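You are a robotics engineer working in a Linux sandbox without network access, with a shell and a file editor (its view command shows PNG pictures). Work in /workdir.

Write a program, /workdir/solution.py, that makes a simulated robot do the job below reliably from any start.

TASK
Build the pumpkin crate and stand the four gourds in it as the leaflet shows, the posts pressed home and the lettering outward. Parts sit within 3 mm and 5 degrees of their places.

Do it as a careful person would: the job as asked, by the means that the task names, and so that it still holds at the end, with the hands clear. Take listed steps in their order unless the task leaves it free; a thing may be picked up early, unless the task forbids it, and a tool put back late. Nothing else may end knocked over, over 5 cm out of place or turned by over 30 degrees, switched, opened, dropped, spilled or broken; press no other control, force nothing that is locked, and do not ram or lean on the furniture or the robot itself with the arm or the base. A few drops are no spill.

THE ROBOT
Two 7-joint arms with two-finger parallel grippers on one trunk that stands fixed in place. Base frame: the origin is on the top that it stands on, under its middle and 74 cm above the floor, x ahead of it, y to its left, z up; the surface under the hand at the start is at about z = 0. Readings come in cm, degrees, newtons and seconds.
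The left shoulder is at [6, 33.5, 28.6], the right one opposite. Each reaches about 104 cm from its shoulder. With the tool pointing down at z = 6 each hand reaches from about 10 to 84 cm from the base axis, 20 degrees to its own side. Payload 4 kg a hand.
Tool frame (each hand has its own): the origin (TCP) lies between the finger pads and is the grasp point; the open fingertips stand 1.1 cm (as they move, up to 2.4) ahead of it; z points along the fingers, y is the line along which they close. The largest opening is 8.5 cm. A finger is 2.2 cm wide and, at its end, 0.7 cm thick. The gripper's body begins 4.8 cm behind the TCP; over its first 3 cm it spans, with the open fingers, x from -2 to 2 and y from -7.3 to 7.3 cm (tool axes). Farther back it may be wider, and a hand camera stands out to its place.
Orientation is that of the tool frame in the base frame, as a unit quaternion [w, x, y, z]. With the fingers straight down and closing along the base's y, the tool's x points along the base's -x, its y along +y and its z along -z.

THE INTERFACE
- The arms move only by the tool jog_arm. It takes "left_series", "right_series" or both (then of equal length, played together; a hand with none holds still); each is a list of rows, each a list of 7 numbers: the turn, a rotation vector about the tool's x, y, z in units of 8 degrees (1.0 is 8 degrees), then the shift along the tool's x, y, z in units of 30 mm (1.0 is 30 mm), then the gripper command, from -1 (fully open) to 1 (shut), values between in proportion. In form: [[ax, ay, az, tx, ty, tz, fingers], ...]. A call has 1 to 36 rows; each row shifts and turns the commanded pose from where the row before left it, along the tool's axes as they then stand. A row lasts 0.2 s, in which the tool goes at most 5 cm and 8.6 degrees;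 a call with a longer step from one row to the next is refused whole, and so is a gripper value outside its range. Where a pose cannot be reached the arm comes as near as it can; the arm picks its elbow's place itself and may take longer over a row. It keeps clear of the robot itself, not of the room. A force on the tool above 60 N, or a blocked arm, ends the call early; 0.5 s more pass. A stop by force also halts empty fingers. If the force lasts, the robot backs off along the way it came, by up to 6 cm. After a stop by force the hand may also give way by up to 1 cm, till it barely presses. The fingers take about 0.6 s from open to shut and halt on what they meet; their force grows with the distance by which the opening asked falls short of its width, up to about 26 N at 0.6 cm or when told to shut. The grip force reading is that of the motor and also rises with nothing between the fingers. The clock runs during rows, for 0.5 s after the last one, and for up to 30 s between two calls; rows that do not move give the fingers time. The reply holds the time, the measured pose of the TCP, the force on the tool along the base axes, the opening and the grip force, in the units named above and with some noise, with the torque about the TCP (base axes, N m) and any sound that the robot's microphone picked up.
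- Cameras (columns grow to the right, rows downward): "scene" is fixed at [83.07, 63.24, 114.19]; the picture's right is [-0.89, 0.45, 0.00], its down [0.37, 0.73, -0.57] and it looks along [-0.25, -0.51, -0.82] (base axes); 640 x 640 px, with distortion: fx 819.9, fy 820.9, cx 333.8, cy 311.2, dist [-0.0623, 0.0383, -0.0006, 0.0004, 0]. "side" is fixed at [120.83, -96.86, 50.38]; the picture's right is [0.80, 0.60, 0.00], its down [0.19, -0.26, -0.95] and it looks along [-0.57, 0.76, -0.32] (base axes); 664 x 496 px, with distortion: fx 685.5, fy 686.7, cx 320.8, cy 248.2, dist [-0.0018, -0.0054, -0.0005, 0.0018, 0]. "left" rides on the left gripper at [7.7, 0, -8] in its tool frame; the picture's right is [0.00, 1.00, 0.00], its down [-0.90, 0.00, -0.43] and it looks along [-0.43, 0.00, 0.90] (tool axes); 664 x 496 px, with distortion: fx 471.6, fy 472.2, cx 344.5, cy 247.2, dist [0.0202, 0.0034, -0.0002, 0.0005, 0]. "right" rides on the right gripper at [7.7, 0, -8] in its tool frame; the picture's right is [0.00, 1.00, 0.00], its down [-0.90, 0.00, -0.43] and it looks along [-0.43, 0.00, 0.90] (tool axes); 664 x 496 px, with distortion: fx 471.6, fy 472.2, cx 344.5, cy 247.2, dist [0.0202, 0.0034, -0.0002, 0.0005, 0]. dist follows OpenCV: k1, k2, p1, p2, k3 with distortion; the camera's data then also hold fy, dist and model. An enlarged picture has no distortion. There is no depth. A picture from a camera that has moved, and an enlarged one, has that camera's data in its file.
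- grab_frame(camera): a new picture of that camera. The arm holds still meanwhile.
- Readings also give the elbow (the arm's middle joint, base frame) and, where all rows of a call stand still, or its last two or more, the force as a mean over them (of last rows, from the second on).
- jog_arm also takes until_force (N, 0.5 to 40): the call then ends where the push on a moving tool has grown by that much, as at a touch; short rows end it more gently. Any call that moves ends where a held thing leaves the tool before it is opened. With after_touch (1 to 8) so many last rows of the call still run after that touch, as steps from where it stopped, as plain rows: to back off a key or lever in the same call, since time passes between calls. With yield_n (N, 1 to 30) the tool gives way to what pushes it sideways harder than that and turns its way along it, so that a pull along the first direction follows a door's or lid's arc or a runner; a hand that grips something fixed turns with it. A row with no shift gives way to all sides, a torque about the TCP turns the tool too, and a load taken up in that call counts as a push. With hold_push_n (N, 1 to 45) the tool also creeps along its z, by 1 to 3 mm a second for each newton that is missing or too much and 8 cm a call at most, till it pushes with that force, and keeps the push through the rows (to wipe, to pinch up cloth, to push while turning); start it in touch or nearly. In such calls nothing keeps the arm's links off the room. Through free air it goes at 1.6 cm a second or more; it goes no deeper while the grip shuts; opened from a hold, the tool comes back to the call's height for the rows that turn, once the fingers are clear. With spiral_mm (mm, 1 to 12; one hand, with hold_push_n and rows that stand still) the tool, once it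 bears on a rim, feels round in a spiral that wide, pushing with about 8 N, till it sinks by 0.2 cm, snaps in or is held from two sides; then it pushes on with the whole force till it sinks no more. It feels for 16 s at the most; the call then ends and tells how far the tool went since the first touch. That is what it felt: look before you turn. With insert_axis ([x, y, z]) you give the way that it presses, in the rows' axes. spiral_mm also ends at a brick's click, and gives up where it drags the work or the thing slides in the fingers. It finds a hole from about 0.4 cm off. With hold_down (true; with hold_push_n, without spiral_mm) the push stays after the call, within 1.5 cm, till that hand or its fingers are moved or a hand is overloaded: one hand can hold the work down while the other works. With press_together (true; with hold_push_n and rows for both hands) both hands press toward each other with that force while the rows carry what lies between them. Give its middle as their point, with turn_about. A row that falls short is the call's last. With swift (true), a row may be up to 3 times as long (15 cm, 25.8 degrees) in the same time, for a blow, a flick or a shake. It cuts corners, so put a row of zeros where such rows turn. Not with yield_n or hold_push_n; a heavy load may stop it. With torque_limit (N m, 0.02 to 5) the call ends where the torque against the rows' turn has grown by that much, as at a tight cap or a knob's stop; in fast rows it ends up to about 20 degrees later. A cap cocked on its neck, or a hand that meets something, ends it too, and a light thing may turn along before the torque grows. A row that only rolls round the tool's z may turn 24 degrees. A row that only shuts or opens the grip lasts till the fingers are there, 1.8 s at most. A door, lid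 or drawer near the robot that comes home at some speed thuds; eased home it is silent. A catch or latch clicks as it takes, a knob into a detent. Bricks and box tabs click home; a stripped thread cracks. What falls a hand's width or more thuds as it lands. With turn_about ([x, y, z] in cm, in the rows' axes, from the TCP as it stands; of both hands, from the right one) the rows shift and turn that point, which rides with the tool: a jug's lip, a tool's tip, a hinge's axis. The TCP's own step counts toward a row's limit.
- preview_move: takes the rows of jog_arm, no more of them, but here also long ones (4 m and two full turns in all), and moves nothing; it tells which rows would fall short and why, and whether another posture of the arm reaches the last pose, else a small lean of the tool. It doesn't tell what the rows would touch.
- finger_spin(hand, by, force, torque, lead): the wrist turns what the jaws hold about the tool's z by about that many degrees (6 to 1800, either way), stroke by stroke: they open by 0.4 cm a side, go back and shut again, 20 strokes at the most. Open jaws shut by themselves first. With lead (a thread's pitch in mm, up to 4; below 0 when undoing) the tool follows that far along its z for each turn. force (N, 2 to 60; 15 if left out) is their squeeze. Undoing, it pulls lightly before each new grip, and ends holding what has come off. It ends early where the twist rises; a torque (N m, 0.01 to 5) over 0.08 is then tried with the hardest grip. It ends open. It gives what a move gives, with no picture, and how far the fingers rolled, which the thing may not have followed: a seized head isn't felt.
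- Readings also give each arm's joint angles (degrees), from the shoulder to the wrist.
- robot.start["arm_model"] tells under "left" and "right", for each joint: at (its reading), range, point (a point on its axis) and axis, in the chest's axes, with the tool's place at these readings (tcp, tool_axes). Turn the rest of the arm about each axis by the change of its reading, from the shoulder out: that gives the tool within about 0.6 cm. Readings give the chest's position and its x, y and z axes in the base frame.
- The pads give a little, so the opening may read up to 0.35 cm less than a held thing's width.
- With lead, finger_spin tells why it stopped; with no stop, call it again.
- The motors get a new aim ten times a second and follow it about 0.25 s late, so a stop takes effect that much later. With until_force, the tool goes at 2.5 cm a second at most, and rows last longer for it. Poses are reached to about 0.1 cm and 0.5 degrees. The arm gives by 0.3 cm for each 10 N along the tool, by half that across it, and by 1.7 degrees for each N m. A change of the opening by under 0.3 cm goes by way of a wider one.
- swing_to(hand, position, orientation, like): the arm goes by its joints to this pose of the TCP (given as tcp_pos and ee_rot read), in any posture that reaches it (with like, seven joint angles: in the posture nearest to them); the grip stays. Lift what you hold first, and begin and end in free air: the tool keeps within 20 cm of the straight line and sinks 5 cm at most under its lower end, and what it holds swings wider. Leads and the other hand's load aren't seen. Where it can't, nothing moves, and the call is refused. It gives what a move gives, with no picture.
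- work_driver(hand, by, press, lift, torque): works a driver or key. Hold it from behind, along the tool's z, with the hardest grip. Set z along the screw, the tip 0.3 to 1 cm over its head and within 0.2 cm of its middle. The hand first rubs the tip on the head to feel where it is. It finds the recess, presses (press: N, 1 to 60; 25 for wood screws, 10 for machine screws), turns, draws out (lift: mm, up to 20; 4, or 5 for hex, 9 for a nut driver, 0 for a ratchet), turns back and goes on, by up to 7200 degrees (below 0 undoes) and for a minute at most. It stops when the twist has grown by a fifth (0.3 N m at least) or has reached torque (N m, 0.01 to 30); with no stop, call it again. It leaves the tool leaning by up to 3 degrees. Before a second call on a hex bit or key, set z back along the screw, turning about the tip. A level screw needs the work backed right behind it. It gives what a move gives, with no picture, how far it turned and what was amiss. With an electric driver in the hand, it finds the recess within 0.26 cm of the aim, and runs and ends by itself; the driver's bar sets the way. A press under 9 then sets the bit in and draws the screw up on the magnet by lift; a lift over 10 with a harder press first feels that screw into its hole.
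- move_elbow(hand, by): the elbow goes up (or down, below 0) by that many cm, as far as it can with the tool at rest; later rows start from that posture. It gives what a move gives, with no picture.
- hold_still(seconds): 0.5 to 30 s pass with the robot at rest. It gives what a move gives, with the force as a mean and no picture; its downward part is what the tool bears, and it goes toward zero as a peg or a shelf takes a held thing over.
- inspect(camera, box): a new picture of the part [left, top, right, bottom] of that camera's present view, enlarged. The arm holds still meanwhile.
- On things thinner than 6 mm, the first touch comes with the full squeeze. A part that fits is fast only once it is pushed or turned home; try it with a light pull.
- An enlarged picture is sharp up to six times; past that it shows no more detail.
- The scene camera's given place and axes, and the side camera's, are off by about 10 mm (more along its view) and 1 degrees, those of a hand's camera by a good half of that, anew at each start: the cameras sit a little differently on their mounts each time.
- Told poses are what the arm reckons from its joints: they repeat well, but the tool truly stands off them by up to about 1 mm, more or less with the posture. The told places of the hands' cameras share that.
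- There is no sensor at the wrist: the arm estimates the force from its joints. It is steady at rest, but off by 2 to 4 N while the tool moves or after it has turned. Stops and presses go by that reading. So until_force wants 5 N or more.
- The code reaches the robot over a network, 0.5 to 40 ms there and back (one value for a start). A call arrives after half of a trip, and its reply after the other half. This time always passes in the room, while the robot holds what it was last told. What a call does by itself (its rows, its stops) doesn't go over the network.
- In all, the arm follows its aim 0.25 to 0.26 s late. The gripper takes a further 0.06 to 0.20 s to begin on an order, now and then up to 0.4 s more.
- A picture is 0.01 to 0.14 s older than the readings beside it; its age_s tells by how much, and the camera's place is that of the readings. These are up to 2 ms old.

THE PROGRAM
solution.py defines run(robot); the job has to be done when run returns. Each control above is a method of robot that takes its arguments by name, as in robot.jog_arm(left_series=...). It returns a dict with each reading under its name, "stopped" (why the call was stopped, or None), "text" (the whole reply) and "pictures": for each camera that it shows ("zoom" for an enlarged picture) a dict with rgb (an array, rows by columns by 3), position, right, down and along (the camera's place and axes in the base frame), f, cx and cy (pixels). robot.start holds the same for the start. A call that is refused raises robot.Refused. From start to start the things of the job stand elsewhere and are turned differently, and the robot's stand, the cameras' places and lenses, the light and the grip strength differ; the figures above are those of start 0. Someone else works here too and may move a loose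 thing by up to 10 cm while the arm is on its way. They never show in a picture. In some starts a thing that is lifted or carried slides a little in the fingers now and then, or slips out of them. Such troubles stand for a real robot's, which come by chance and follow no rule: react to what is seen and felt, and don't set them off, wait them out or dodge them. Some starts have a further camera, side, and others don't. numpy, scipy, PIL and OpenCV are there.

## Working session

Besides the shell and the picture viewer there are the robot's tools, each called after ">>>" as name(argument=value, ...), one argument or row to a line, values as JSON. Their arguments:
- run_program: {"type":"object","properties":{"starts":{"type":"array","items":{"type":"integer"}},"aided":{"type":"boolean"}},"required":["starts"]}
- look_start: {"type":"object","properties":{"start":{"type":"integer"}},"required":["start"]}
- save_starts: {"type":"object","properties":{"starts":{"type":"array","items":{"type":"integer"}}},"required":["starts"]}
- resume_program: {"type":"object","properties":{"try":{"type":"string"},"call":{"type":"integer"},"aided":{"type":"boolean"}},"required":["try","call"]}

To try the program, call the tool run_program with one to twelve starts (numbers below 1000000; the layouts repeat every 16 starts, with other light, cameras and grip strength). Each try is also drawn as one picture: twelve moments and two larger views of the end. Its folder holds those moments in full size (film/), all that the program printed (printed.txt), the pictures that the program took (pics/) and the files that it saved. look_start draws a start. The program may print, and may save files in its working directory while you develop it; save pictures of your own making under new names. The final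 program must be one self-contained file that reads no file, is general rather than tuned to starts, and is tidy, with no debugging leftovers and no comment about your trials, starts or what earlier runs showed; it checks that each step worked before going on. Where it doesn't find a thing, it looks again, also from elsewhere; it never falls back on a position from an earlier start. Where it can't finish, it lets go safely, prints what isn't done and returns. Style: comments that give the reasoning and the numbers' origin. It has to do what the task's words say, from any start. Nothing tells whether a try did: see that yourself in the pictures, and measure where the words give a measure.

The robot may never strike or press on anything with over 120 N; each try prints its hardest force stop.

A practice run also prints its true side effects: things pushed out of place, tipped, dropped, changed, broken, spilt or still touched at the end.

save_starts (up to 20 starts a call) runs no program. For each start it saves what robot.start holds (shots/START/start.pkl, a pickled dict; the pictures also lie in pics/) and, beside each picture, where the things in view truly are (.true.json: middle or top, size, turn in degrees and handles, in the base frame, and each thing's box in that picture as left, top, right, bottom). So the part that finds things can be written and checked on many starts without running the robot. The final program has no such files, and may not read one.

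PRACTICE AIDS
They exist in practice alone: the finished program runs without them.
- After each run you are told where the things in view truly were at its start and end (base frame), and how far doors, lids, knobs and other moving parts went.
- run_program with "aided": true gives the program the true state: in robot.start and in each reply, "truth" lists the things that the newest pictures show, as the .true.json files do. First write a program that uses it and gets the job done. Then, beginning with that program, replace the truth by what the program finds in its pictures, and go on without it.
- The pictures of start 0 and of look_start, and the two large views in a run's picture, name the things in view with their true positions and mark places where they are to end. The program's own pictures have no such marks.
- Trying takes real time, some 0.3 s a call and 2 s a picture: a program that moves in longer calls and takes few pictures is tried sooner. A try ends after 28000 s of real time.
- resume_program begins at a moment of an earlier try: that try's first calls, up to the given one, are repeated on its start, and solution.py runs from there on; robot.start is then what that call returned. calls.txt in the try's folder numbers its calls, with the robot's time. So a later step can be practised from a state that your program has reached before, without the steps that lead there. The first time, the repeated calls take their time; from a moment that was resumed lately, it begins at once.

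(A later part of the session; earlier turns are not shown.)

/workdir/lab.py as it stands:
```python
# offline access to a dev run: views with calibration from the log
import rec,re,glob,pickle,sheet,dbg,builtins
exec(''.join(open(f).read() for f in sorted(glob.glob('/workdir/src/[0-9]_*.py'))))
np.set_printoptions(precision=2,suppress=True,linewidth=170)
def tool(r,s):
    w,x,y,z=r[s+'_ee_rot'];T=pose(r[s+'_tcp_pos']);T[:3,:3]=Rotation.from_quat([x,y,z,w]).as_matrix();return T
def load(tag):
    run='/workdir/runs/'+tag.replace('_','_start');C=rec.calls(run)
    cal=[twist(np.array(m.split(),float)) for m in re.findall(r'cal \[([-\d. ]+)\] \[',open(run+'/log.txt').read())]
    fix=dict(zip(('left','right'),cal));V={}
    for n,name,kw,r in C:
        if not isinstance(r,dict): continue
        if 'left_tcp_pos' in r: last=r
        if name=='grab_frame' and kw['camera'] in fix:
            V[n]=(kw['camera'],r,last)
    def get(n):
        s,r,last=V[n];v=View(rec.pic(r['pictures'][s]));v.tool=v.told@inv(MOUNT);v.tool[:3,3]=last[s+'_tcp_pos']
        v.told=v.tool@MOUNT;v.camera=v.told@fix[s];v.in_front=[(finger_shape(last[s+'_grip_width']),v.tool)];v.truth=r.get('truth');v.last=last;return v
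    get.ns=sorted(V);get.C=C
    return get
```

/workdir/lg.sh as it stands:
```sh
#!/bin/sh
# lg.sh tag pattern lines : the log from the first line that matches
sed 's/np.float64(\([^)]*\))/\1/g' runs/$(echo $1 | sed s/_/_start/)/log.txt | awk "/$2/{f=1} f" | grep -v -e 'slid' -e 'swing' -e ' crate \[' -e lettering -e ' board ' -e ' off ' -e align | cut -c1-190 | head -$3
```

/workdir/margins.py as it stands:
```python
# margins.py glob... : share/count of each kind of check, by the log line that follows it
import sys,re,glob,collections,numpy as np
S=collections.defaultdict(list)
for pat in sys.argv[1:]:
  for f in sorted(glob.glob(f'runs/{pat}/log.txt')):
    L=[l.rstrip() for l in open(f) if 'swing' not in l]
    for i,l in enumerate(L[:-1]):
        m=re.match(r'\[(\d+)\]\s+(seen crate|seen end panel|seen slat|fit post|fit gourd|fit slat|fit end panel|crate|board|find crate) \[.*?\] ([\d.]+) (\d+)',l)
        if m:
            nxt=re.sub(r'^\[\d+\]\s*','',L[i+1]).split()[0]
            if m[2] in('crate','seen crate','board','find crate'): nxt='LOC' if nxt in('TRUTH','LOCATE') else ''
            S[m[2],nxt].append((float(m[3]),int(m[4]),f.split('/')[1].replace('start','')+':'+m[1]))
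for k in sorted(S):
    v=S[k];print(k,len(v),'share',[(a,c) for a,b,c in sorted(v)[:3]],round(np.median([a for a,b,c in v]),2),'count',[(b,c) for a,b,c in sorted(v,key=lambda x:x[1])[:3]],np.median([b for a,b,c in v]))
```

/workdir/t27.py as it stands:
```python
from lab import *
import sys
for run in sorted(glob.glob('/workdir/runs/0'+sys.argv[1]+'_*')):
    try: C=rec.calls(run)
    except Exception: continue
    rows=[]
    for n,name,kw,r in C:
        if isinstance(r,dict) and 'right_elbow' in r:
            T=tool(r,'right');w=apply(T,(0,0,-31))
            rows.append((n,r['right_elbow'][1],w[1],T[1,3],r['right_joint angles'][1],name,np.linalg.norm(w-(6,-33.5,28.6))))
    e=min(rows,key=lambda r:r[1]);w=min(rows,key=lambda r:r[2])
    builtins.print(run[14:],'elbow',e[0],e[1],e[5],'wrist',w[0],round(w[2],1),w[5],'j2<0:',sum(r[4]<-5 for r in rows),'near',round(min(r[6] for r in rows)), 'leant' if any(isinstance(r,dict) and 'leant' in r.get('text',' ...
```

>>> run_program(
  starts=[300,301,302,303,304,305,306,307,308,309,310,311],
)

```text
start 300: the program ran to its end; ended at 826 s after 461 calls; force stops 0; side effects: none; picture: runs/028_start300/film.png
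truly, at the start (base frame, cm): crate floor middle [46.5, -3.9, 0.9], turned 66.0 degrees; plain slat middle [62.7, -31.6, 2.0], turned 86.0 degrees; lettered slat middle [52.8, -30.8, 2.0], turned 86.0 degrees; crate end panel middle [42.8, -30.0, 3.5], turned 86.0 degrees; plain slat middle [57.8, -31.2, 2.0], turned 86.0 degrees; lettered slat middle [47.8, -30.4, 2.0], turned 86.0 degrees; crate end panel middle [37.8, -29.6, 3.5], turned 86.0 degrees; resin gourd middle [48.5, 20.0, 6.0], turned 90.0 degrees; resin gourd middle [48.5, 29.0, 6.0], turned 160.0 degrees; resin gourd middle [40.0, 20.0, 6.0], turned -130.0 degrees; resin gourd middle [40.0, 29.0, 6.0], turned -60.0 degrees; grooved corner post middle [63.0, 20.0, 4.6], turned 90.0 degrees; grooved corner post middle [63.0, 29.0, 4.6], turned 90.0 degrees; grooved corner post middle [56.5, 20.0, 4.6], turned 90.0 degrees; grooved corner post middle [56.5, 29.0, 4.6], turned 90.0 degrees; slotted slat board middle [50.3, -30.6, 0.8], turned 86.0 degrees
truly, at the end (base frame, cm): crate floor middle [46.6, -3.5, 0.9], turned 66.0 degrees; plain slat middle [41.4, -1.1, 3.3], turned 66.0 degrees; lettered slat middle [41.3, -1.1, 6.3], turned -114.0 degrees; crate end panel middle [50.7, 5.4, 4.8], turned 156.0 degrees; plain slat middle [51.9, -5.9, 3.3], turned 66.0 degrees; lettered slat middle [51.9, -5.9, 6.3], turned 66.0 degrees; crate end panel middle [42.6, -12.5, 4.8], turned 156.0 degrees; resin gourd middle [42.4, -6.3, 5.5], turned 66.0 degrees; resin gourd middle [47.3, -8.6, 5.5], turned 167.0 degrees; resin gourd middle [45.9, 1.4, 5.5], turned -155.0 degrees; resin gourd middle [50.8, -0.6, 5.5], turned -84.0 degrees; grooved corner post middle [55.9, 3.0, 4.6], turned 65.0 degrees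; grooved corner post middle [45.4, 7.8, 4.6], turned 65.0 degrees; grooved corner post middle [47.8, -14.8, 4.6], turned 65.0 degrees; grooved corner post middle [37.3, -10.0, 4.6], turned 66.0 degrees; slotted slat board middle [50.1, -30.6, 0.8], turned 86.0 degrees
Setback: the green gourd touched down 0.4 cm too soon
Done: the crate is built and the gourds stand in it.

start 301: the program ran to its end; ended at 753 s after 428 calls; force stops 0; side effects: none; picture: runs/028_start301/film.png
truly, at the start (base frame, cm): crate floor middle [48.2, 2.7, 0.9], turned 90.0 degrees; plain slat middle [63.0, -25.3, 2.0], turned 94.0 degrees; lettered slat middle [53.0, -26.0, 2.0], turned 94.0 degrees; crate end panel middle [43.0, -26.8, 3.5], turned 94.0 degrees; plain slat middle [58.0, -25.6, 2.0], turned 94.0 degrees; lettered slat middle [48.0, -26.4, 2.0], turned 94.0 degrees; crate end panel middle [38.1, -27.1, 3.5], turned 94.0 degrees; resin gourd middle [48.5, 25.0, 6.0], turned 90.0 degrees; resin gourd middle [48.5, 34.0, 6.0], turned 160.0 degrees; resin gourd middle [40.0, 25.0, 6.0], turned -130.0 degrees; resin gourd middle [40.0, 34.0, 6.0], turned -60.0 degrees; grooved corner post middle [63.0, 25.0, 4.6], turned 90.0 degrees; grooved corner post middle [63.0, 34.0, 4.6], turned 90.0 degrees; grooved corner post middle [56.5, 25.0, 4.6], turned 90.0 degrees; grooved corner post middle [56.5, 34.0, 4.6], turned 90.0 degrees; crate post board middle [51.0, 29.5, 0.9], turned 90.0 degrees
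truly, at the end (base frame, cm): crate floor middle [48.1, 3.0, 0.9], turned 90.0 degrees; plain slat middle [42.3, 3.0, 3.3], turned 91.0 degrees; lettered slat middle [42.4, 2.9, 6.3], turned -90.0 degrees; crate end panel middle [48.1, 12.8, 4.8], turned -180.0 degrees; plain slat middle [54.0, 3.1, 3.3], turned 90.0 degrees; lettered slat middle [53.9, 3.1, 6.3], turned 90.0 degrees; crate end panel middle [48.2, -6.8, 4.8], turned -179.0 degrees; resin gourd middle [45.4, -1.3, 5.5], turned 91.0 degrees; resin gourd middle [50.9, -1.3, 5.5], turned 161.0 degrees; resin gourd middle [45.4, 7.2, 5.5], turned -130.0 degrees; resin gourd middle [50.8, 7.4, 5.5], turned -59.0 degrees; grooved corner post middle [53.9, 12.9, 4.6], turned 90.0 degrees; grooved corner post middle [42.3, 12.8, 4.6], turned 90.0 degrees; grooved corner post middle [54.0, -6.7, 4.6], turned 90.0 degrees; grooved corner post middle [42.4, -6.8, 4.6], turned 90.0 degrees; crate post board middle [51.0, 29.6, 0.9], turned 90.0 degrees
Done: the crate is built and the gourds stand in it.

start 302: the program ran to its end; ended at 1076 s after 561 calls; force stops 0; side effects: none; picture: runs/028_start302/film.png
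truly, at the start (base frame, cm): crate floor middle [44.4, 0.6, 0.9], turned 78.0 degrees; plain slat middle [63.1, -26.2, 2.0], turned 89.0 degrees; lettered slat middle [53.1, -26.1, 2.0], turned 89.0 degrees; crate end panel middle [43.1, -25.9, 3.5], turned 89.0 degrees; plain slat middle [58.1, -26.1, 2.0], turned 89.0 degrees; lettered slat middle [48.1, -26.0, 2.0], turned 89.0 degrees; crate end panel middle [38.1, -25.8, 3.5], turned 89.0 degrees; resin gourd middle [51.6, 24.8, 6.0], turned 90.0 degrees; resin gourd middle [51.7, 33.9, 6.0], turned 160.0 degrees; resin gourd middle [43.2, 24.9, 6.0], turned -130.0 degrees; resin gourd middle [43.2, 33.9, 6.0], turned -60.0 degrees; grooved corner post middle [66.1, 24.8, 4.6], turned 90.0 degrees; grooved corner post middle [66.2, 33.8, 4.6], turned 90.0 degrees; grooved corner post middle [59.6, 24.9, 4.6], turned 90.0 degrees; grooved corner post middle [59.7, 33.9, 4.6], turned 90.0 degrees; crate post board middle [54.2, 29.4, 0.9], turned 90.0 degrees
truly, at the end (base frame, cm): crate floor middle [44.4, 0.8, 0.9], turned 78.0 degrees; plain slat middle [38.7, 2.0, 3.3], turned 78.0 degrees; lettered slat middle [38.8, 2.1, 6.3], turned -102.0 degrees; crate end panel middle [46.4, 10.4, 4.8], turned 168.0 degrees; plain slat middle [50.0, -0.4, 3.3], turned 78.0 degrees; lettered slat middle [50.1, -0.3, 6.3], turned 78.0 degrees; crate end panel middle [42.4, -8.8, 4.8], turned 168.0 degrees; resin gourd middle [40.8, -2.8, 5.5], turned 81.0 degrees; resin gourd middle [46.2, -3.9, 5.5], turned 148.0 degrees; resin gourd middle [42.7, 5.6, 5.5], turned -143.0 degrees; resin gourd middle [47.8, 4.6, 5.5], turned -72.0 degrees; grooved corner post middle [52.1, 9.2, 4.6], turned 78.0 degrees;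 grooved corner post middle [40.8, 11.6, 4.6], turned 78.0 degrees; grooved corner post middle [48.0, -10.0, 4.6], turned 78.0 degrees; grooved corner post middle [36.7, -7.5, 4.6], turned 78.0 degrees; crate post board middle [54.2, 29.4, 0.9], turned 90.0 degrees
Setback: the right arm was stopped in row 2 (right hand): the held thing left the tool; the commanded pose is now the measured one
Setback: the left arm was stopped in row 7 (left hand): the held thing left the tool; the commanded pose is now the measured one
Done: the crate is built and the gourds stand in it.

start 303: the program ran to its end; ended at 724 s after 413 calls; force stops 0; side effects: none; picture: runs/028_start303/film.png
truly, at the start (base frame, cm): crate floor middle [46.7, -3.2, 0.9], turned 98.0 degrees; plain slat middle [63.5, -32.9, 2.0], turned 81.0 degrees; lettered slat middle [53.6, -31.4, 2.0], turned 81.0 degrees; crate end panel middle [43.7, -29.9, 3.5], turned 81.0 degrees; plain slat middle [58.6, -32.1, 2.0], turned 81.0 degrees; lettered slat middle [48.7, -30.6, 2.0], turned 81.0 degrees; crate end panel middle [38.8, -29.1, 3.5], turned 81.0 degrees; resin gourd middle [50.4, 19.5, 6.0], turned 85.0 degrees; resin gourd middle [51.2, 28.5, 6.0], turned 155.0 degrees; resin gourd middle [42.0, 20.2, 6.0], turned -135.0 degrees; resin gourd middle [42.6, 29.2, 6.0], turned -65.0 degrees; grooved corner post middle [64.9, 18.4, 4.6], turned 85.0 degrees; grooved corner post middle [65.6, 27.3, 4.6], turned 85.0 degrees; grooved corner post middle [58.4, 18.9, 4.6], turned 85.0 degrees; grooved corner post middle [59.1, 27.9, 4.6], turned 85.0 degrees; slotted slat board middle [51.2, -31.0, 0.8], turned 81.0 degrees
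truly, at the end (base frame, cm): crate floor middle [46.6, -2.8, 0.9], turned 98.0 degrees; plain slat middle [40.8, -3.5, 3.3], turned 98.0 degrees; lettered slat middle [40.8, -3.5, 6.3], turned -83.0 degrees; crate end panel middle [45.3, 6.9, 4.8], turned -173.0 degrees; plain slat middle [52.3, -2.0, 3.3], turned 98.0 degrees; lettered slat middle [52.4, -2.0, 6.3], turned 98.0 degrees; crate end panel middle [47.9, -12.5, 4.8], turned -172.0 degrees; resin gourd middle [44.5, -7.4, 5.5], turned 93.0 degrees; resin gourd middle [49.9, -6.7, 5.5], turned 164.0 degrees; resin gourd middle [43.3, 1.1, 5.5], turned -127.0 degrees; resin gourd middle [48.6, 1.9, 5.5], turned -57.0 degrees; grooved corner post middle [51.0, 7.7, 4.6], turned 98.0 degrees; grooved corner post middle [39.5, 6.1, 4.6], turned 98.0 degrees; grooved corner post middle [53.6, -11.7, 4.6], turned 98.0 degrees; grooved corner post middle [42.2, -13.3, 4.6], turned 97.0 degrees; slotted slat board middle [51.2, -31.0, 0.8], turned 81.0 degrees
Done: the crate is built and the gourds stand in it.

start 304: the program ran to its end; ended at 747 s after 416 calls; force stops 0; side effects: none; picture: runs/028_start304/film.png
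truly, at the start (base frame, cm): crate floor middle [47.4, -0.5, 0.9], turned 83.0 degrees; plain slat middle [64.3, -31.2, 2.0], turned 80.0 degrees; lettered slat middle [54.5, -29.5, 2.0], turned 80.0 degrees; crate end panel middle [44.6, -27.8, 3.5], turned 80.0 degrees; plain slat middle [59.4, -30.4, 2.0], turned 80.0 degrees; lettered slat middle [49.6, -28.7, 2.0], turned 80.0 degrees; crate end panel middle [39.7, -27.0, 3.5], turned 80.0 degrees; resin gourd middle [50.7, 20.4, 6.0], turned 87.0 degrees; resin gourd middle [51.2, 29.4, 6.0], turned 157.0 degrees; resin gourd middle [42.2, 20.9, 6.0], turned -133.0 degrees; resin gourd middle [42.7, 29.9, 6.0], turned -63.0 degrees; grooved corner post middle [65.2, 19.6, 4.6], turned 87.0 degrees; grooved corner post middle [65.7, 28.6, 4.6], turned 87.0 degrees; grooved corner post middle [58.7, 19.9, 4.6], turned 87.0 degrees; grooved corner post middle [59.2, 28.9, 4.6], turned 87.0 degrees; slotted slat board middle [52.0, -29.1, 0.8], turned 80.0 degrees
truly, at the end (base frame, cm): crate floor middle [47.4, -0.2, 0.9], turned 83.0 degrees; plain slat middle [41.7, 0.6, 3.3], turned 83.0 degrees; lettered slat middle [41.7, 0.6, 6.3], turned -97.0 degrees; crate end panel middle [48.6, 9.6, 4.8], turned 173.0 degrees; plain slat middle [53.2, -0.8, 3.3], turned 83.0 degrees; lettered slat middle [53.1, -0.8, 6.3], turned 83.0 degrees; crate end panel middle [46.3, -9.9, 4.8], turned 173.0 degrees; resin gourd middle [44.2, -4.1, 5.5], turned 80.0 degrees; resin gourd middle [49.7, -4.8, 5.5], turned 150.0 degrees; resin gourd middle [45.3, 4.4, 5.5], turned -140.0 degrees; resin gourd middle [50.6, 3.8, 5.5], turned -70.0 degrees; grooved corner post middle [54.4, 8.9, 4.6], turned 83.0 degrees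; grooved corner post middle [42.8, 10.3, 4.6], turned 83.0 degrees; grooved corner post middle [52.0, -10.6, 4.6], turned 83.0 degrees; grooved corner post middle [40.5, -9.2, 4.6], turned 83.0 degrees; slotted slat board middle [51.8, -29.1, 0.8], turned 80.0 degrees
Done: the crate is built and the gourds stand in it.

start 305: the program ran to its end; ended at 740 s after 422 calls; force stops 0; side effects: none; picture: runs/028_start305/film.png
truly, at the start (base frame, cm): crate floor middle [46.2, -0.5, 0.9], turned 102.0 degrees; plain slat middle [63.6, -26.4, 2.0], turned 91.0 degrees; lettered slat middle [53.6, -26.6, 2.0], turned 91.0 degrees; crate end panel middle [43.6, -26.8, 3.5], turned 91.0 degrees; plain slat middle [58.6, -26.5, 2.0], turned 91.0 degrees; lettered slat middle [48.6, -26.7, 2.0], turned 91.0 degrees; crate end panel middle [38.6, -26.9, 3.5], turned 91.0 degrees; resin gourd middle [48.5, 20.0, 6.0], turned 90.0 degrees; resin gourd middle [48.5, 29.0, 6.0], turned 160.0 degrees; resin gourd middle [40.0, 20.0, 6.0], turned -130.0 degrees; resin gourd middle [40.0, 29.0, 6.0], turned -60.0 degrees; grooved corner post middle [63.0, 20.0, 4.6], turned 90.0 degrees; grooved corner post middle [63.0, 29.0, 4.6], turned 90.0 degrees; grooved corner post middle [56.5, 20.0, 4.6], turned 90.0 degrees; grooved corner post middle [56.5, 29.0, 4.6], turned 90.0 degrees; slotted slat board middle [51.1, -26.6, 0.8], turned 91.0 degrees
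truly, at the end (base frame, cm): crate floor middle [46.0, -0.3, 0.9], turned 102.0 degrees; plain slat middle [40.3, -1.4, 3.3], turned 102.0 degrees; lettered slat middle [40.4, -1.4, 6.3], turned -78.0 degrees; crate end panel middle [44.1, 9.3, 4.8], turned -168.0 degrees; plain slat middle [51.8, 0.9, 3.3], turned 102.0 degrees; lettered slat middle [51.7, 1.0, 6.3], turned 102.0 degrees; crate end panel middle [48.1, -9.8, 4.8], turned -168.0 degrees; resin gourd middle [44.3, -5.1, 5.5], turned 102.0 degrees; resin gourd middle [49.6, -3.9, 5.5], turned 171.0 degrees; resin gourd middle [42.6, 3.4, 5.5], turned -119.0 degrees; resin gourd middle [47.7, 4.5, 5.5], turned -49.0 degrees; grooved corner post middle [49.7, 10.5, 4.6], turned 102.0 degrees; grooved corner post middle [38.4, 8.2, 4.6], turned 102.0 degrees; grooved corner post middle [53.7, -8.7, 4.6], turned 102.0 degrees; grooved corner post middle [42.3, -11.0, 4.6], turned 102.0 degrees; slotted slat board middle [50.9, -26.6, 0.8], turned 91.0 degrees
Done: the crate is built and the gourds stand in it.

start 306: the program ran to its end; ended at 743 s after 422 calls; force stops 0; side effects: none; picture: runs/028_start306/film.png
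truly, at the start (base frame, cm): crate floor middle [43.0, -5.2, 0.9], turned 81.0 degrees; plain slat middle [58.1, -31.3, 2.0], turned 90.0 degrees; lettered slat middle [48.1, -31.2, 2.0], turned 90.0 degrees; crate end panel middle [38.1, -31.2, 3.5], turned 90.0 degrees; plain slat middle [53.1, -31.2, 2.0], turned 90.0 degrees; lettered slat middle [43.1, -31.2, 2.0], turned 90.0 degrees; crate end panel middle [33.1, -31.2, 3.5], turned 90.0 degrees; resin gourd middle [44.4, 19.6, 6.0], turned 90.0 degrees; resin gourd middle [44.4, 28.6, 6.0], turned 160.0 degrees; resin gourd middle [35.9, 19.6, 6.0], turned -130.0 degrees; resin gourd middle [35.8, 28.6, 6.0], turned -60.0 degrees; grooved corner post middle [58.9, 19.7, 4.6], turned 90.0 degrees; grooved corner post middle [58.8, 28.7, 4.6], turned 90.0 degrees; grooved corner post middle [52.4, 19.7, 4.6], turned 90.0 degrees; grooved corner post middle [52.3, 28.7, 4.6], turned 90.0 degrees; crate post board middle [46.9, 24.1, 0.9], turned 90.0 degrees
truly, at the end (base frame, cm): crate floor middle [43.1, -5.0, 0.9], turned 81.0 degrees; plain slat middle [37.3, -4.1, 3.3], turned 81.0 degrees; lettered slat middle [37.4, -4.0, 6.3], turned -99.0 degrees; crate end panel middle [44.6, 4.7, 4.8], turned 171.0 degrees; plain slat middle [48.9, -5.9, 3.3], turned 81.0 degrees; lettered slat middle [48.8, -5.9, 6.3], turned 81.0 degrees; crate end panel middle [41.6, -14.7, 4.8], turned 171.0 degrees; resin gourd middle [39.8, -8.8, 5.5], turned 82.0 degrees; resin gourd middle [45.1, -9.6, 5.5], turned 152.0 degrees; resin gourd middle [41.1, -0.4, 5.5], turned -138.0 degrees; resin gourd middle [46.3, -1.1, 5.5], turned -68.0 degrees; grooved corner post middle [50.3, 3.8, 4.6], turned 81.0 degrees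; grooved corner post middle [38.9, 5.6, 4.6], turned 81.0 degrees; grooved corner post middle [47.3, -15.6, 4.6], turned 81.0 degrees; grooved corner post middle [35.8, -13.8, 4.6], turned 81.0 degrees; slotted slat board middle [45.4, -31.2, 0.8], turned 90.0 degrees
Done: the crate is built and the gourds stand in it.

start 307: the program ran to its end; ended at 817 s after 448 calls; force stops 0; side effects: none; picture: runs/028_start307/film.png
truly, at the start (base frame, cm): crate floor middle [47.9, 0.3, 0.9], turned 88.0 degrees; plain slat middle [63.7, -34.3, 2.0], turned 72.0 degrees; lettered slat middle [54.2, -31.2, 2.0], turned 72.0 degrees; crate end panel middle [44.7, -28.1, 3.5], turned 72.0 degrees; plain slat middle [58.9, -32.7, 2.0], turned 72.0 degrees; lettered slat middle [49.4, -29.6, 2.0], turned 72.0 degrees; crate end panel middle [39.9, -26.6, 3.5], turned 72.0 degrees; resin gourd middle [48.7, 20.5, 6.0], turned 98.0 degrees; resin gourd middle [47.5, 29.4, 6.0], turned 168.0 degrees; resin gourd middle [40.3, 19.4, 6.0], turned -122.0 degrees; resin gourd middle [39.1, 28.3, 6.0], turned -52.0 degrees; grooved corner post middle [63.1, 22.4, 4.6], turned 98.0 degrees; grooved corner post middle [61.9, 31.3, 4.6], turned 98.0 degrees; grooved corner post middle [56.6, 21.6, 4.6], turned 98.0 degrees; grooved corner post middle [55.4, 30.5, 4.6], turned 98.0 degrees; crate post board middle [50.6, 25.3, 0.9], turned 98.0 degrees
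truly, at the end (base frame, cm): crate floor middle [47.9, 0.7, 0.9], turned 88.0 degrees; plain slat middle [42.1, 0.9, 3.3], turned 89.0 degrees; lettered slat middle [42.1, 0.9, 6.3], turned -92.0 degrees; crate end panel middle [48.2, 10.6, 4.8], turned 178.0 degrees; plain slat middle [53.7, 0.6, 3.3], turned 88.0 degrees; lettered slat middle [53.7, 0.6, 6.3], turned 88.0 degrees; crate end panel middle [47.6, -9.0, 4.8], turned 178.0 degrees; resin gourd middle [45.0, -3.5, 5.5], turned 95.0 degrees; resin gourd middle [50.6, -3.7, 5.5], turned -165.0 degrees; resin gourd middle [45.4, 5.1, 5.5], turned -124.0 degrees; resin gourd middle [50.7, 5.0, 5.5], turned -54.0 degrees; grooved corner post middle [54.0, 10.4, 4.6], turned 88.0 degrees; grooved corner post middle [42.4, 10.7, 4.6], turned 88.0 degrees; grooved corner post middle [53.4, -9.2, 4.6], turned 88.0 degrees; grooved corner post middle [41.8, -8.9, 4.6], turned 88.0 degrees; slotted slat board middle [51.8, -30.4, 0.8], turned 72.0 degrees
Setback: the slat is not where it was
Done: the crate is built and the gourds stand in it.

start 308: the program ran to its end; ended at 754 s after 422 calls; force stops 0; side effects: none; picture: runs/028_start308/film.png
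truly, at the start (base frame, cm): crate floor middle [39.2, 4.6, 0.9], turned 90.0 degrees; plain slat middle [59.8, -25.8, 2.0], turned 91.0 degrees; lettered slat middle [49.8, -26.0, 2.0], turned 91.0 degrees; crate end panel middle [39.8, -26.1, 3.5], turned 91.0 degrees; plain slat middle [54.8, -25.9, 2.0], turned 91.0 degrees; lettered slat middle [44.8, -26.0, 2.0], turned 91.0 degrees; crate end panel middle [34.8, -26.2, 3.5], turned 91.0 degrees; resin gourd middle [46.8, 25.0, 6.0], turned 102.0 degrees; resin gourd middle [44.9, 33.9, 6.0], turned 172.0 degrees; resin gourd middle [38.5, 23.3, 6.0], turned -118.0 degrees; resin gourd middle [36.6, 32.1, 6.0], turned -48.0 degrees; grooved corner post middle [61.0, 28.1, 4.6], turned 102.0 degrees; grooved corner post middle [59.1, 36.9, 4.6], turned 102.0 degrees; grooved corner post middle [54.6, 26.7, 4.6], turned 102.0 degrees; grooved corner post middle [52.7, 35.5, 4.6], turned 102.0 degrees; slotted slat board middle [47.3, -26.0, 0.8], turned 91.0 degrees
truly, at the end (base frame, cm): crate floor middle [39.0, 4.9, 0.9], turned 90.0 degrees; plain slat middle [33.2, 4.9, 3.3], turned 90.0 degrees; lettered slat middle [33.3, 4.9, 6.3], turned -90.0 degrees; crate end panel middle [39.0, 14.7, 4.8], turned 180.0 degrees; plain slat middle [44.8, 4.9, 3.3], turned 90.0 degrees; lettered slat middle [44.9, 5.0, 6.3], turned 90.0 degrees; crate end panel middle [39.0, -4.9, 4.8], turned -180.0 degrees; resin gourd middle [36.3, 0.6, 5.5], turned 102.0 degrees; resin gourd middle [41.8, 0.6, 5.5], turned -155.0 degrees; resin gourd middle [36.4, 9.2, 5.5], turned -118.0 degrees; resin gourd middle [41.6, 9.2, 5.5], turned -48.0 degrees; grooved corner post middle [44.8, 14.7, 4.6], turned 90.0 degrees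; grooved corner post middle [33.2, 14.7, 4.6], turned 90.0 degrees; grooved corner post middle [44.8, -4.9, 4.6], turned 91.0 degrees; grooved corner post middle [33.2, -4.9, 4.6], turned 90.0 degrees; crate post board middle [48.3, 30.0, 0.9], turned 102.0 degrees
Done: the crate is built and the gourds stand in it.

start 309: the program ran to its end; ended at 726 s after 413 calls; force stops 0; side effects: none; picture: runs/028_start309/film.png
truly, at the start (base frame, cm): crate floor middle [44.8, -0.6, 0.9], turned 91.0 degrees; plain slat middle [63.5, -28.3, 2.0], turned 94.0 degrees; lettered slat middle [53.6, -29.1, 2.0], turned 94.0 degrees; crate end panel middle [43.6, -29.8, 3.5], turned 94.0 degrees; plain slat middle [58.5, -28.7, 2.0], turned 94.0 degrees; lettered slat middle [48.6, -29.4, 2.0], turned 94.0 degrees; crate end panel middle [38.6, -30.2, 3.5], turned 94.0 degrees; resin gourd middle [50.2, 20.0, 6.0], turned 93.0 degrees; resin gourd middle [49.7, 29.1, 6.0], turned 163.0 degrees; resin gourd middle [41.7, 19.7, 6.0], turned -127.0 degrees; resin gourd middle [41.2, 28.6, 6.0], turned -57.0 degrees; grooved corner post middle [64.6, 20.9, 4.6], turned 93.0 degrees; grooved corner post middle [64.1, 29.9, 4.6], turned 93.0 degrees; grooved corner post middle [58.1, 20.5, 4.6], turned 93.0 degrees; grooved corner post middle [57.6, 29.5, 4.6], turned 93.0 degrees; slotted slat board middle [51.1, -29.3, 0.8], turned 94.0 degrees
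truly, at the end (base frame, cm): crate floor middle [44.6, -0.4, 0.9], turned 90.0 degrees; plain slat middle [38.8, -0.3, 3.3], turned 90.0 degrees; lettered slat middle [38.8, -0.3, 6.3], turned -90.0 degrees; crate end panel middle [44.7, 9.4, 4.8], turned 180.0 degrees; plain slat middle [50.4, -0.4, 3.3], turned 89.0 degrees; lettered slat middle [50.5, -0.4, 6.3], turned 90.0 degrees; crate end panel middle [44.6, -10.2, 4.8], turned 180.0 degrees; resin gourd middle [41.9, -4.7, 5.5], turned 93.0 degrees; resin gourd middle [47.4, -4.7, 5.5], turned 163.0 degrees; resin gourd middle [42.0, 4.0, 5.5], turned -128.0 degrees; resin gourd middle [47.2, 3.9, 5.5], turned -57.0 degrees; grooved corner post middle [50.5, 9.4, 4.6], turned 90.0 degrees; grooved corner post middle [38.9, 9.5, 4.6], turned 90.0 degrees; grooved corner post middle [50.3, -10.2, 4.6], turned 89.0 degrees; grooved corner post middle [38.7, -10.1, 4.6], turned 89.0 degrees; slotted slat board middle [50.9, -29.3, 0.8], turned 94.0 degrees
Done: the crate is built and the gourds stand in it.

start 310: the program ran to its end; ended at 736 s after 415 calls; force stops 0; side effects: none; picture: runs/028_start310/film.png
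truly, at the start (base frame, cm): crate floor middle [42.7, -1.3, 0.9], turned 99.0 degrees; plain slat middle [58.2, -29.9, 2.0], turned 86.0 degrees; lettered slat middle [48.2, -29.2, 2.0], turned 86.0 degrees; crate end panel middle [38.2, -28.5, 3.5], turned 86.0 degrees; plain slat middle [53.2, -29.6, 2.0], turned 86.0 degrees; lettered slat middle [43.2, -28.9, 2.0], turned 86.0 degrees; crate end panel middle [33.2, -28.2, 3.5], turned 86.0 degrees; resin gourd middle [43.7, 20.2, 6.0], turned 98.0 degrees; resin gourd middle [42.4, 29.2, 6.0], turned 168.0 degrees; resin gourd middle [35.3, 19.1, 6.0], turned -122.0 degrees; resin gourd middle [33.9, 28.0, 6.0], turned -52.0 degrees; grooved corner post middle [58.0, 22.4, 4.6], turned 98.0 degrees; grooved corner post middle [56.7, 31.3, 4.6], turned 98.0 degrees; grooved corner post middle [51.6, 21.5, 4.6], turned 98.0 degrees; grooved corner post middle [50.3, 30.4, 4.6], turned 98.0 degrees; crate post board middle [45.5, 25.1, 0.9], turned 98.0 degrees
truly, at the end (base frame, cm): crate floor middle [42.5, -1.0, 0.9], turned 99.0 degrees; plain slat middle [36.8, -1.9, 3.3], turned 99.0 degrees; lettered slat middle [36.8, -1.9, 6.3], turned -81.0 degrees; crate end panel middle [41.0, 8.6, 4.8], turned -171.0 degrees; plain slat middle [48.2, -0.1, 3.3], turned 99.0 degrees; lettered slat middle [48.2, -0.1, 6.3], turned 99.0 degrees; crate end panel middle [44.1, -10.7, 4.8], turned -171.0 degrees; resin gourd middle [40.4, -5.7, 5.5], turned 107.0 degrees; resin gourd middle [45.8, -4.8, 5.5], turned 179.0 degrees; resin gourd middle [39.2, 2.9, 5.5], turned -112.0 degrees; resin gourd middle [44.4, 3.6, 5.5], turned -42.0 degrees; grooved corner post middle [46.7, 9.6, 4.6], turned 99.0 degrees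; grooved corner post middle [35.2, 7.7, 4.6], turned 99.0 degrees; grooved corner post middle [49.7, -9.8, 4.6], turned 99.0 degrees; grooved corner post middle [38.3, -11.6, 4.6], turned 99.0 degrees; slotted slat board middle [45.7, -29.0, 0.8], turned 86.0 degrees
Done: the crate is built and the gourds stand in it.

start 311: the program ran to its end; ended at 754 s after 431 calls; force stops 0; side effects: none; picture: runs/028_start311/film.png
truly, at the start (base frame, cm): crate floor middle [47.3, -1.7, 0.9], turned 57.0 degrees; plain slat middle [64.0, -30.9, 2.0], turned 92.0 degrees; lettered slat middle [54.0, -31.2, 2.0], turned 92.0 degrees; crate end panel middle [44.0, -31.6, 3.5], turned 92.0 degrees; plain slat middle [59.0, -31.1, 2.0], turned 92.0 degrees; lettered slat middle [49.0, -31.4, 2.0], turned 92.0 degrees; crate end panel middle [39.0, -31.7, 3.5], turned 92.0 degrees; resin gourd middle [48.7, 20.1, 6.0], turned 84.0 degrees; resin gourd middle [49.7, 29.0, 6.0], turned 154.0 degrees; resin gourd middle [40.3, 21.0, 6.0], turned -136.0 degrees; resin gourd middle [41.2, 30.0, 6.0], turned -66.0 degrees; grooved corner post middle [63.2, 18.6, 4.6], turned 84.0 degrees; grooved corner post middle [64.1, 27.6, 4.6], turned 84.0 degrees; grooved corner post middle [56.7, 19.3, 4.6], turned 84.0 degrees; grooved corner post middle [57.6, 28.3, 4.6], turned 84.0 degrees; slotted slat board middle [51.5, -31.3, 0.8], turned 92.0 degrees
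truly, at the end (base frame, cm): crate floor middle [47.1, -1.2, 0.9], turned 57.0 degrees; plain slat middle [42.3, 2.0, 3.3], turned 57.0 degrees; lettered slat middle [42.2, 2.0, 6.3], turned -123.0 degrees; crate end panel middle [52.5, 7.0, 4.8], turned 147.0 degrees; plain slat middle [52.0, -4.3, 3.3], turned 57.0 degrees; lettered slat middle [52.0, -4.3, 6.3], turned 57.0 degrees; crate end panel middle [41.7, -9.4, 4.8], turned 147.0 degrees; resin gourd middle [42.5, -3.3, 5.5], turned 51.0 degrees; resin gourd middle [47.0, -6.4, 5.5], turned 121.0 degrees; resin gourd middle [47.2, 3.8, 5.5], turned -169.0 degrees; resin gourd middle [51.7, 1.0, 5.5], turned -99.0 degrees; grooved corner post middle [57.3, 3.8, 4.6], turned 57.0 degrees; grooved corner post middle [47.6, 10.2, 4.6], turned 57.0 degrees; grooved corner post middle [46.6, -12.6, 4.6], turned 57.0 degrees; grooved corner post middle [36.9, -6.2, 4.6], turned 58.0 degrees; slotted slat board middle [51.5, -31.3, 0.8], turned 92.0 degrees
Done: the crate is built and the gourds stand in it.
```

```bash
cd /workdir; ls runs/028_start300 runs/028_start300/film; python t27.py '28'; ./lg.sh 028_300 'GOURD green' 70 | grep -n -B12 -A26 "too soon"
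```

```text
runs/028_start300:
calls.pkl
calls.txt
case368.pkl
film
film.png
log.txt
pics
printed.txt
solution.py

runs/028_start300/film:
00_0s.png
01_29s.png
02_88s.png
03_113s.png
04_141s.png
05_200s.png
06_250s.png
07_352s.png
08_439s.png
09_547s.png
10_759s.png
11_826s.png
028_start300 elbow 268 -42.5 jog_arm wrist 323 -48.1 swing_to j2<0: 0 near 33 
028_start301 elbow 265 -40.6 jog_arm wrist 419 -48.1 jog_arm j2<0: 0 near 34 
028_start302 elbow 0 -43.61 start wrist 223 -48.2 swing_to j2<0: 0 near 34 
028_start303 elbow 0 -47.49 start wrist 404 -48.1 jog_arm j2<0: 0 near 34 
028_start304 elbow 0 -47.71 start wrist 322 -48.1 swing_to j2<0: 0 near 35 
028_start305 elbow 0 -44.7 start wrist 37 -48.1 swing_to j2<0: 0 near 34 
028_start306 elbow 262 -49.61 jog_arm wrist 329 -48.1 swing_to j2<0: 0 near 28 
028_start307 elbow 295 -41.39 jog_arm wrist 207 -48.3 swing_to j2<0: 0 near 35 
028_start308 elbow 264 -43.19 jog_arm wrist 329 -48.2 swing_to j2<0: 0 near 31 
028_start309 elbow 0 -49.8 start wrist 2 -48.1 swing_to j2<0: 0 near 34 
028_start310 elbow 257 -46.4 jog_arm wrist 322 -48.1 swing_to j2<0: 0 near 29 
028_start311 elbow 273 -43.42 jog_arm wrist 410 -48.1 jog_arm j2<0: 0 near 34 
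1-[323] GOURD green gourd [-4.3 -2.7]
2-[326]    fit gourd [-0.    0.04  0.    0.    0.    0.  ] 0.7 42
3-[326]    room [0.3, 0.6, 0.6, 0.6, 0.6, 0, 0]
4-[329]    fit gourd [ 0.03  0.02  0.    0.    0.   -0.  ] 0.85 40
5-[330]    grip 4.83 [-0.1 -1.9 -0.4]
6-[339]     lower [-0.09 -0.01  1.94 -0.1   0.12  0.15] [ 0.8  2.5 -1.2] False 
7-[340]     lower [-0.03 -0.03  0.36 -0.1   0.12  0.15] [0.2 0.  1.4] True 
8:[340] Setback: the green gourd touched down 0.4 cm too soon
9-[351]    ASIDE [51.04 39.11  0.46] 0.2 0.46014006768987326 4.83 [0.6 0.1 0.2]
10-[368]    LOCATE green gourd [51.03 39.12  3.86] at [51.04 39.12  3.45] tilt 4 0.56 168
11-[368]    evidence [(0.41, 1.0), (0.0, -1.0)]
12-[369]    room [0.6, 0.6, 0.6, 0.6, 0.6, 0.6, 0.6]
13-[369] GOURD green gourd [-4.3 -2.7]
14-[372]    fit gourd [ 0.08 -0.04  0.    0.    0.    0.  ] 0.65 39
15-[372]    room [0.6, 0.6, 0.6, 0.6, 0.6, 0.6, 0.6]
16-[375]    fit gourd [0.04 0.   0.   0.   0.   0.  ] 0.89 40
17-[376]    grip 4.83 [ 0.2 -2.6 -1.5]
18-[385]     lower [-0.03  0.08  1.97  0.2   0.05  0.02] [ 0.6 -0.2  0. ] False 
19-[386]     lower [ 0.03  0.04 -0.1   0.2   0.05  0.02] [0.6 0.2 0.3] True 
20-[389]    fit gourd [-0.02 -0.02  0.    0.    0.   -0.  ] 0.86 37
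21-[389] GOURD orange gourd [-4.3  2.7]
22-[392]    fit gourd [-0.18 -0.23  0.    0.    0.   -0.  ] 0.77 46
23-[392]    room [0.6, 0.6, 0.6, 0.6, 0.6, 0.3, 0.3]
24-[395]    fit gourd [ 0.13  0.    0.    0.    0.   -0.  ] 0.77 36
25-[396]    grip 4.83 [0.6 0.9 1.7]
26-[406]     lower [ 0.08 -0.02  1.96 -0.2  -0.28  0.05] [ 1.5 -1.5 -1.6] False 
27-[407]     lower [ 0.06  0.   -0.06 -0.2  -0.28  0.05] [0.2 1.7 0.2] True 
28-[410]    fit gourd [0.06 0.08 0.   0.   0.   0.  ] 0.78 47
29-[410] GOURD orange gourd [ 4.3 -2.7]
30-[413]    fit gourd [-0.14  0.02  0.    0.    0.   -0.  ] 0.78 47
31-[413]    room [0.6, 0.6, 0.6, 0.6, 0.6, 0.6, 0.6]
32-[416]    fit gourd [ 0.08  0.02  0.    0.    0.   -0.  ] 0.85 40
33-[417]    grip 4.83 [ 0.9  1.2 -0.7]
34-[426]     lower [-0.09 -0.01  2.01  0.15  0.16  0.23] [ 0.2 -1.6 -0.7] False 
```

```bash
cd /workdir; grep -n -B6 -A24 "left the tool" runs/028_start302/log.txt | grep -v -e swing -e ' crate \[' | cut -c1-170; echo; grep -n -B4 -A12 "not where" runs/028_start307/log.txt | grep -v swing | cut -c1-170; python margins.py '028*' | cut -c1-200
```

```text
143-[187] WALL slat [0.  5.8 0. ]
144-[192]    fit slat [ 0.01 -0.02  0.    0.    0.    0.03] 0.93 130
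145-[192]    watch -30 -40 [57.04 13.43 25.13]
146-[196]    fit slat [-0.    0.01  0.    0.    0.   -0.  ] 0.85 63
147-[197]    grip 0.6 [-0.3 -0.5  2.6]
148-[197]    off [-0.03  0.01  0.03 -0.08 -0.24  0.  ]
149:[200] Setback: the right arm was stopped in row 2 (right hand): the held thing left the tool; the commanded pose is now the measured one
152-[211]    board [ 50.53 -25.94   1.5    0.     0.    -0.87] 0.93 381
159-[222]    LOCATE slat [ 63.02 -25.98  12.14] at [ 63.02 -26.04   2.07] tilt 3 0.91 637
160-[222]    evidence [(0, np.float64(1.0)), (0, np.float64(-1.0))]
162-[223]    ways 1.6 88 [-1.71 -1.36 -1.34]
163-[223]    TAKE [0.  0.  3.6] lean 0 0.6 tool [ 63.13 -26.03   4.17] [89.08  0.    0.16  0.  ]
165-[228]     align 0 0.034 [-0.   -0.03  0.21 -0.   -0.    0.05]
166-[229]    at [-0.05 -0.02  0.22 -0.   -0.    0.05] [-2.   0.7  0.1] None
167-[230]    grip 0.6 [-1.4  1.4 -0.6]
168-[230]    off [ 0.05  0.02 -0.22  3.15  0.   -0.05]
170-[237]    ASIDE [ 64.46 -26.03   1.58] 0.3 0.07564530144841353 0.6 [-0.9  0.6 -0.6]
--
322-[457] GOURD orange gourd [-4.3  2.7]
323-[460]    fit gourd [-0.09 -0.06  0.    0.    0.    0.  ] 0.83 50
324-[460]    room [0.6, 0.6, 0.6, 0.6, 0.6, 0.1, 0.1]
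325-[463]    fit gourd [ 0.1  -0.02  0.    0.    0.    0.  ] 0.76 34
326-[464]    grip 4.88 [-0.2  2.4 -0.9]
327-[464]    off [ 0.16  0.05 -0.12  0.11  0.23  0.34]
328:[466] Setback: the left arm was stopped in row 7 (left hand): the held thing left the tool; the commanded pose is now the measured one
331-[475]    board [54.1  29.42  1.8   0.    0.   -0.12] 0.95 156
338-[486]    LOCATE orange gourd [51.61 24.98 15.68] at [51.5  25.11  5.08] tilt 1 0.61 182
339-[486]    evidence [(np.float64(0.46), np.float64(1.0)), (0.0, np.float64(-1.0))]
341-[487]    room [0.6, 0.6, 0.6, 0.6, 0.6, 0.1, 0.1]
342-[487] GOURD orange gourd [-4.3  2.7]
343-[490]    fit gourd [ 0.09  0.04  0.    0.    0.   -0.  ] 0.73 44
344-[490]    room [0.6, 0.6, 0.6, 0.6, 0.6, 0.1, 0.1]
345-[493]    fit gourd [ 0.12 -0.02  0.    0.    0.   -0.  ] 0.82 37
346-[494]    grip 4.81 [-1.4 -0.6  0.6]
347-[494]    off [ 0.14 -0.05 -0.06 -0.34  0.34 -0.11]
350-[503]     align 1 0.048 [ 0.01 -0.05 -0.06 -0.05 -0.11  0.3 ]
351-[504]     lower [-0.12 -0.02  1.88  0.05  0.24 -0.3 ] [-1.8  1.3 -0.4] False 
352-[505]     lower [ 0.02 -0.01 -0.12  0.07  0.12 -0.3 ] [-0.4  0.6  2.1] True 

141-[188]    seen end panel [ 0.    0.   -0.03  0.   -0.11  0.  ] 1.0 58
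142-[188]     seated [-0.04 -0.02]
143-[188] WALL slat [-0.   5.8  0. ]
144-[193]    fit slat [-0.26 -0.57  0.    0.    0.   -0.11] 0.45 60
145:[193] Setback: the slat is not where it was
148-[203]    board [ 51.69 -30.38   1.5    0.     0.   -18.04] 0.97 358
154-[214]    crate [ 0.09 -0.07 -0.08] 0.93 559
155-[214]    LOCATE slat [ 63.6  -34.23   2.  ] at [ 63.66 -34.25   1.83] tilt 2 0.82 554
156-[214]    evidence [(0, np.float64(1.0)), (0, np.float64(-1.0))]
('board', '') 28 share [(0.89, '028_305:17'), (0.9, '028_311:16'), (0.91, '028_300:357')] 0.94 count [(129, '028_300:357'), (156, '028_302:475'), (358, '028_307:203')] 676.5
('crate', '') 533 share [(0.7, '028_305:384'), (0.72, '028_305:382'), (0.73, '028_311:413')] 0.95 count [(82, '028_311:78'), (96, '028_310:397'), (109, '028_306:404')] 202.0
('crate', 'LOC') 6 share [(0.72, '028_302:486'), (0.86, '028_302:294'), (0.87, '028_302:258')] 0.88 count [(188, '028_300:368'), (529, '028_302:294'), (537, '028_302:258')] 545.5
('find crate', '') 24 share [(0.93, '028_308:21'), (0.94, '028_302:4'), (0.95, '028_310:21')] 0.99 count [(165, '028_308:21'), (176, '028_306:4'), (203, '028_310:21')] 229.5
('fit end panel', 'grip') 24 share [(0.72, '028_311:134'), (0.79, '028_309:129'), (0.79, '028_310:159')] 0.86 count [(30, '028_305:131'), (30, '028_309:129'), (33, '028_308:165')] 58.5
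('fit end panel', 'watch') 24 share [(0.88, '028_311:130'), (0.89, '028_310:123'), (0.9, '028_305:127')] 0.95 count [(138, '028_305:127'), (141, '028_302:159'), (141, '028_310:123')] 158.5
('fit gourd', 'Done:') 12 share [(0.52, '028_311:429'), (0.53, '028_304:414'), (0.55, '028_306:420')] 0.57 count [(31, '028_311:429'), (32, '028_304:414'), (33, '028_306:420')] 34.5
('fit gourd', 'GOURD') 36 share [(0.63, '028_305:370'), (0.65, '028_306:371'), (0.65, '028_308:372')] 0.77 count [(31, '028_307:374'), (32, '028_305:350'), (32, '028_308:350')] 36.0
('fit gourd', 'fit') 36 share [(0.63, '028_308:420'), (0.65, '028_310:413'), (0.67, '028_311:429')] 0.77 count [(31, '028_308:420'), (31, '028_309:411'), (32, '028_301:426')] 37.0
('fit gourd', 'grip') 50 share [(0.66, '028_303:327'), (0.73, '028_311:341'), (0.73, '028_306:398')] 0.82 count [(25, '028_303:327'), (27, '028_311:341'), (28, '028_310:391')] 35.0
('fit gourd', 'in') 12 share [(0.45, '028_311:421'), (0.55, '028_310:405'), (0.57, '028_301:418')] 0.58 count [(27, '028_311:421'), (33, '028_310:405'), (34, '028_301:418')] 35.0
('fit gourd', 'room') 50 share [(0.62, '028_310:325'), (0.62, '028_310:346'), (0.62, '028_310:367')] 0.72 count [(37, '028_310:325'), (37, '028_310:346'), (37, '028_310:367')] 43.0
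('fit post', 'fit') 54 share [(0.68, '028_309:52'), (0.69, '028_305:52'), (0.69, '028_305:52')] 0.96 count [(52, '028_310:44'), (53, '028_302:44'), (53, '028_310:85')] 67.5
('fit post', 'grip') 48 share [(0.86, '028_308:105'), (0.88, '028_301:106'), (0.9, '028_310:42')] 0.97 count [(107, '028_310:42'), (114, '028_310:103'), (115, '028_308:105')] 132.0
('fit post', 'room') 48 share [(0.9, '028_306:39'), (0.92, '028_309:82'), (0.92, '028_311:60')] 0.97 count [(132, '028_304:104'), (132, '028_309:40'), (133, '028_304:40')] 136.5
('fit post', 'slid') 98 share [(0.53, '028_305:52'), (0.56, '028_309:52'), (0.77, '028_311:76')] 0.94 count [(48, '028_309:52'), (50, '028_305:52'), (67, '028_310:92')] 81.0
('fit slat', 'Setback:') 1 share [(0.45, '028_307:193')] 0.45 count [(60, '028_307:193')] 60.0
('fit slat', 'grip') 49 share [(0.54, '028_302:304'), (0.64, '028_304:197'), (0.68, '028_300:227')] 0.88 count [(29, '028_305:230'), (33, '028_305:198'), (35, '028_305:302')] 65.0
('fit slat', 'lettering') 24 share [(0.88, '028_300:260'), (0.94, '028_300:294'), (0.97, '028_310:254')] 0.98 count [(131, '028_300:260'), (134, '028_310:254'), (135, '028_310:293')] 144.0
('fit slat', 'watch') 25 share [(0.61, '028_302:300'), (0.63, '028_307:254'), (0.78, '028_304:226')] 0.88 count [(88, '028_307:254'), (105, '028_307:220'), (111, '028_310:221')] 131.0
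('seen crate', '') 291 share [(0.84, '028_308:156'), (0.85, '028_305:157'), (0.86, '028_311:143')] 0.93 count [(381, '028_305:322'), (383, '028_308:321'), (386, '028_311:295')] 613.0
('seen end panel', 'in') 72 share [(0.82, '028_309:179'), (0.86, '028_311:143'), (0.87, '028_308:150')] 0.97 count [(54, '028_309:179'), (58, '028_304:151'), (58, '028_308:150')] 78.5
('seen end panel', 'seated') 24 share [(0.68, '028_311:159'), (0.72, '028_302:154'), (0.73, '028_300:155')] 0.86 count [(40, '028_311:159'), (42, '028_302:154'), (43, '028_300:155')] 52.5
('seen slat', 'in') 147 share [(0.64, '028_309:235'), (0.71, '028_308:241'), (0.71, '028_305:239')] 0.97 count [(55, '028_301:246'), (56, '028_309:235'), (59, '028_308:241')] 87.0
('seen slat', 'seated') 48 share [(0.79, '028_311:229'), (0.82, '028_300:218'), (0.83, '028_311:264')] 0.97 count [(87, '028_311:264'), (91, '028_309:217'), (91, '028_310:216')] 109.5
```

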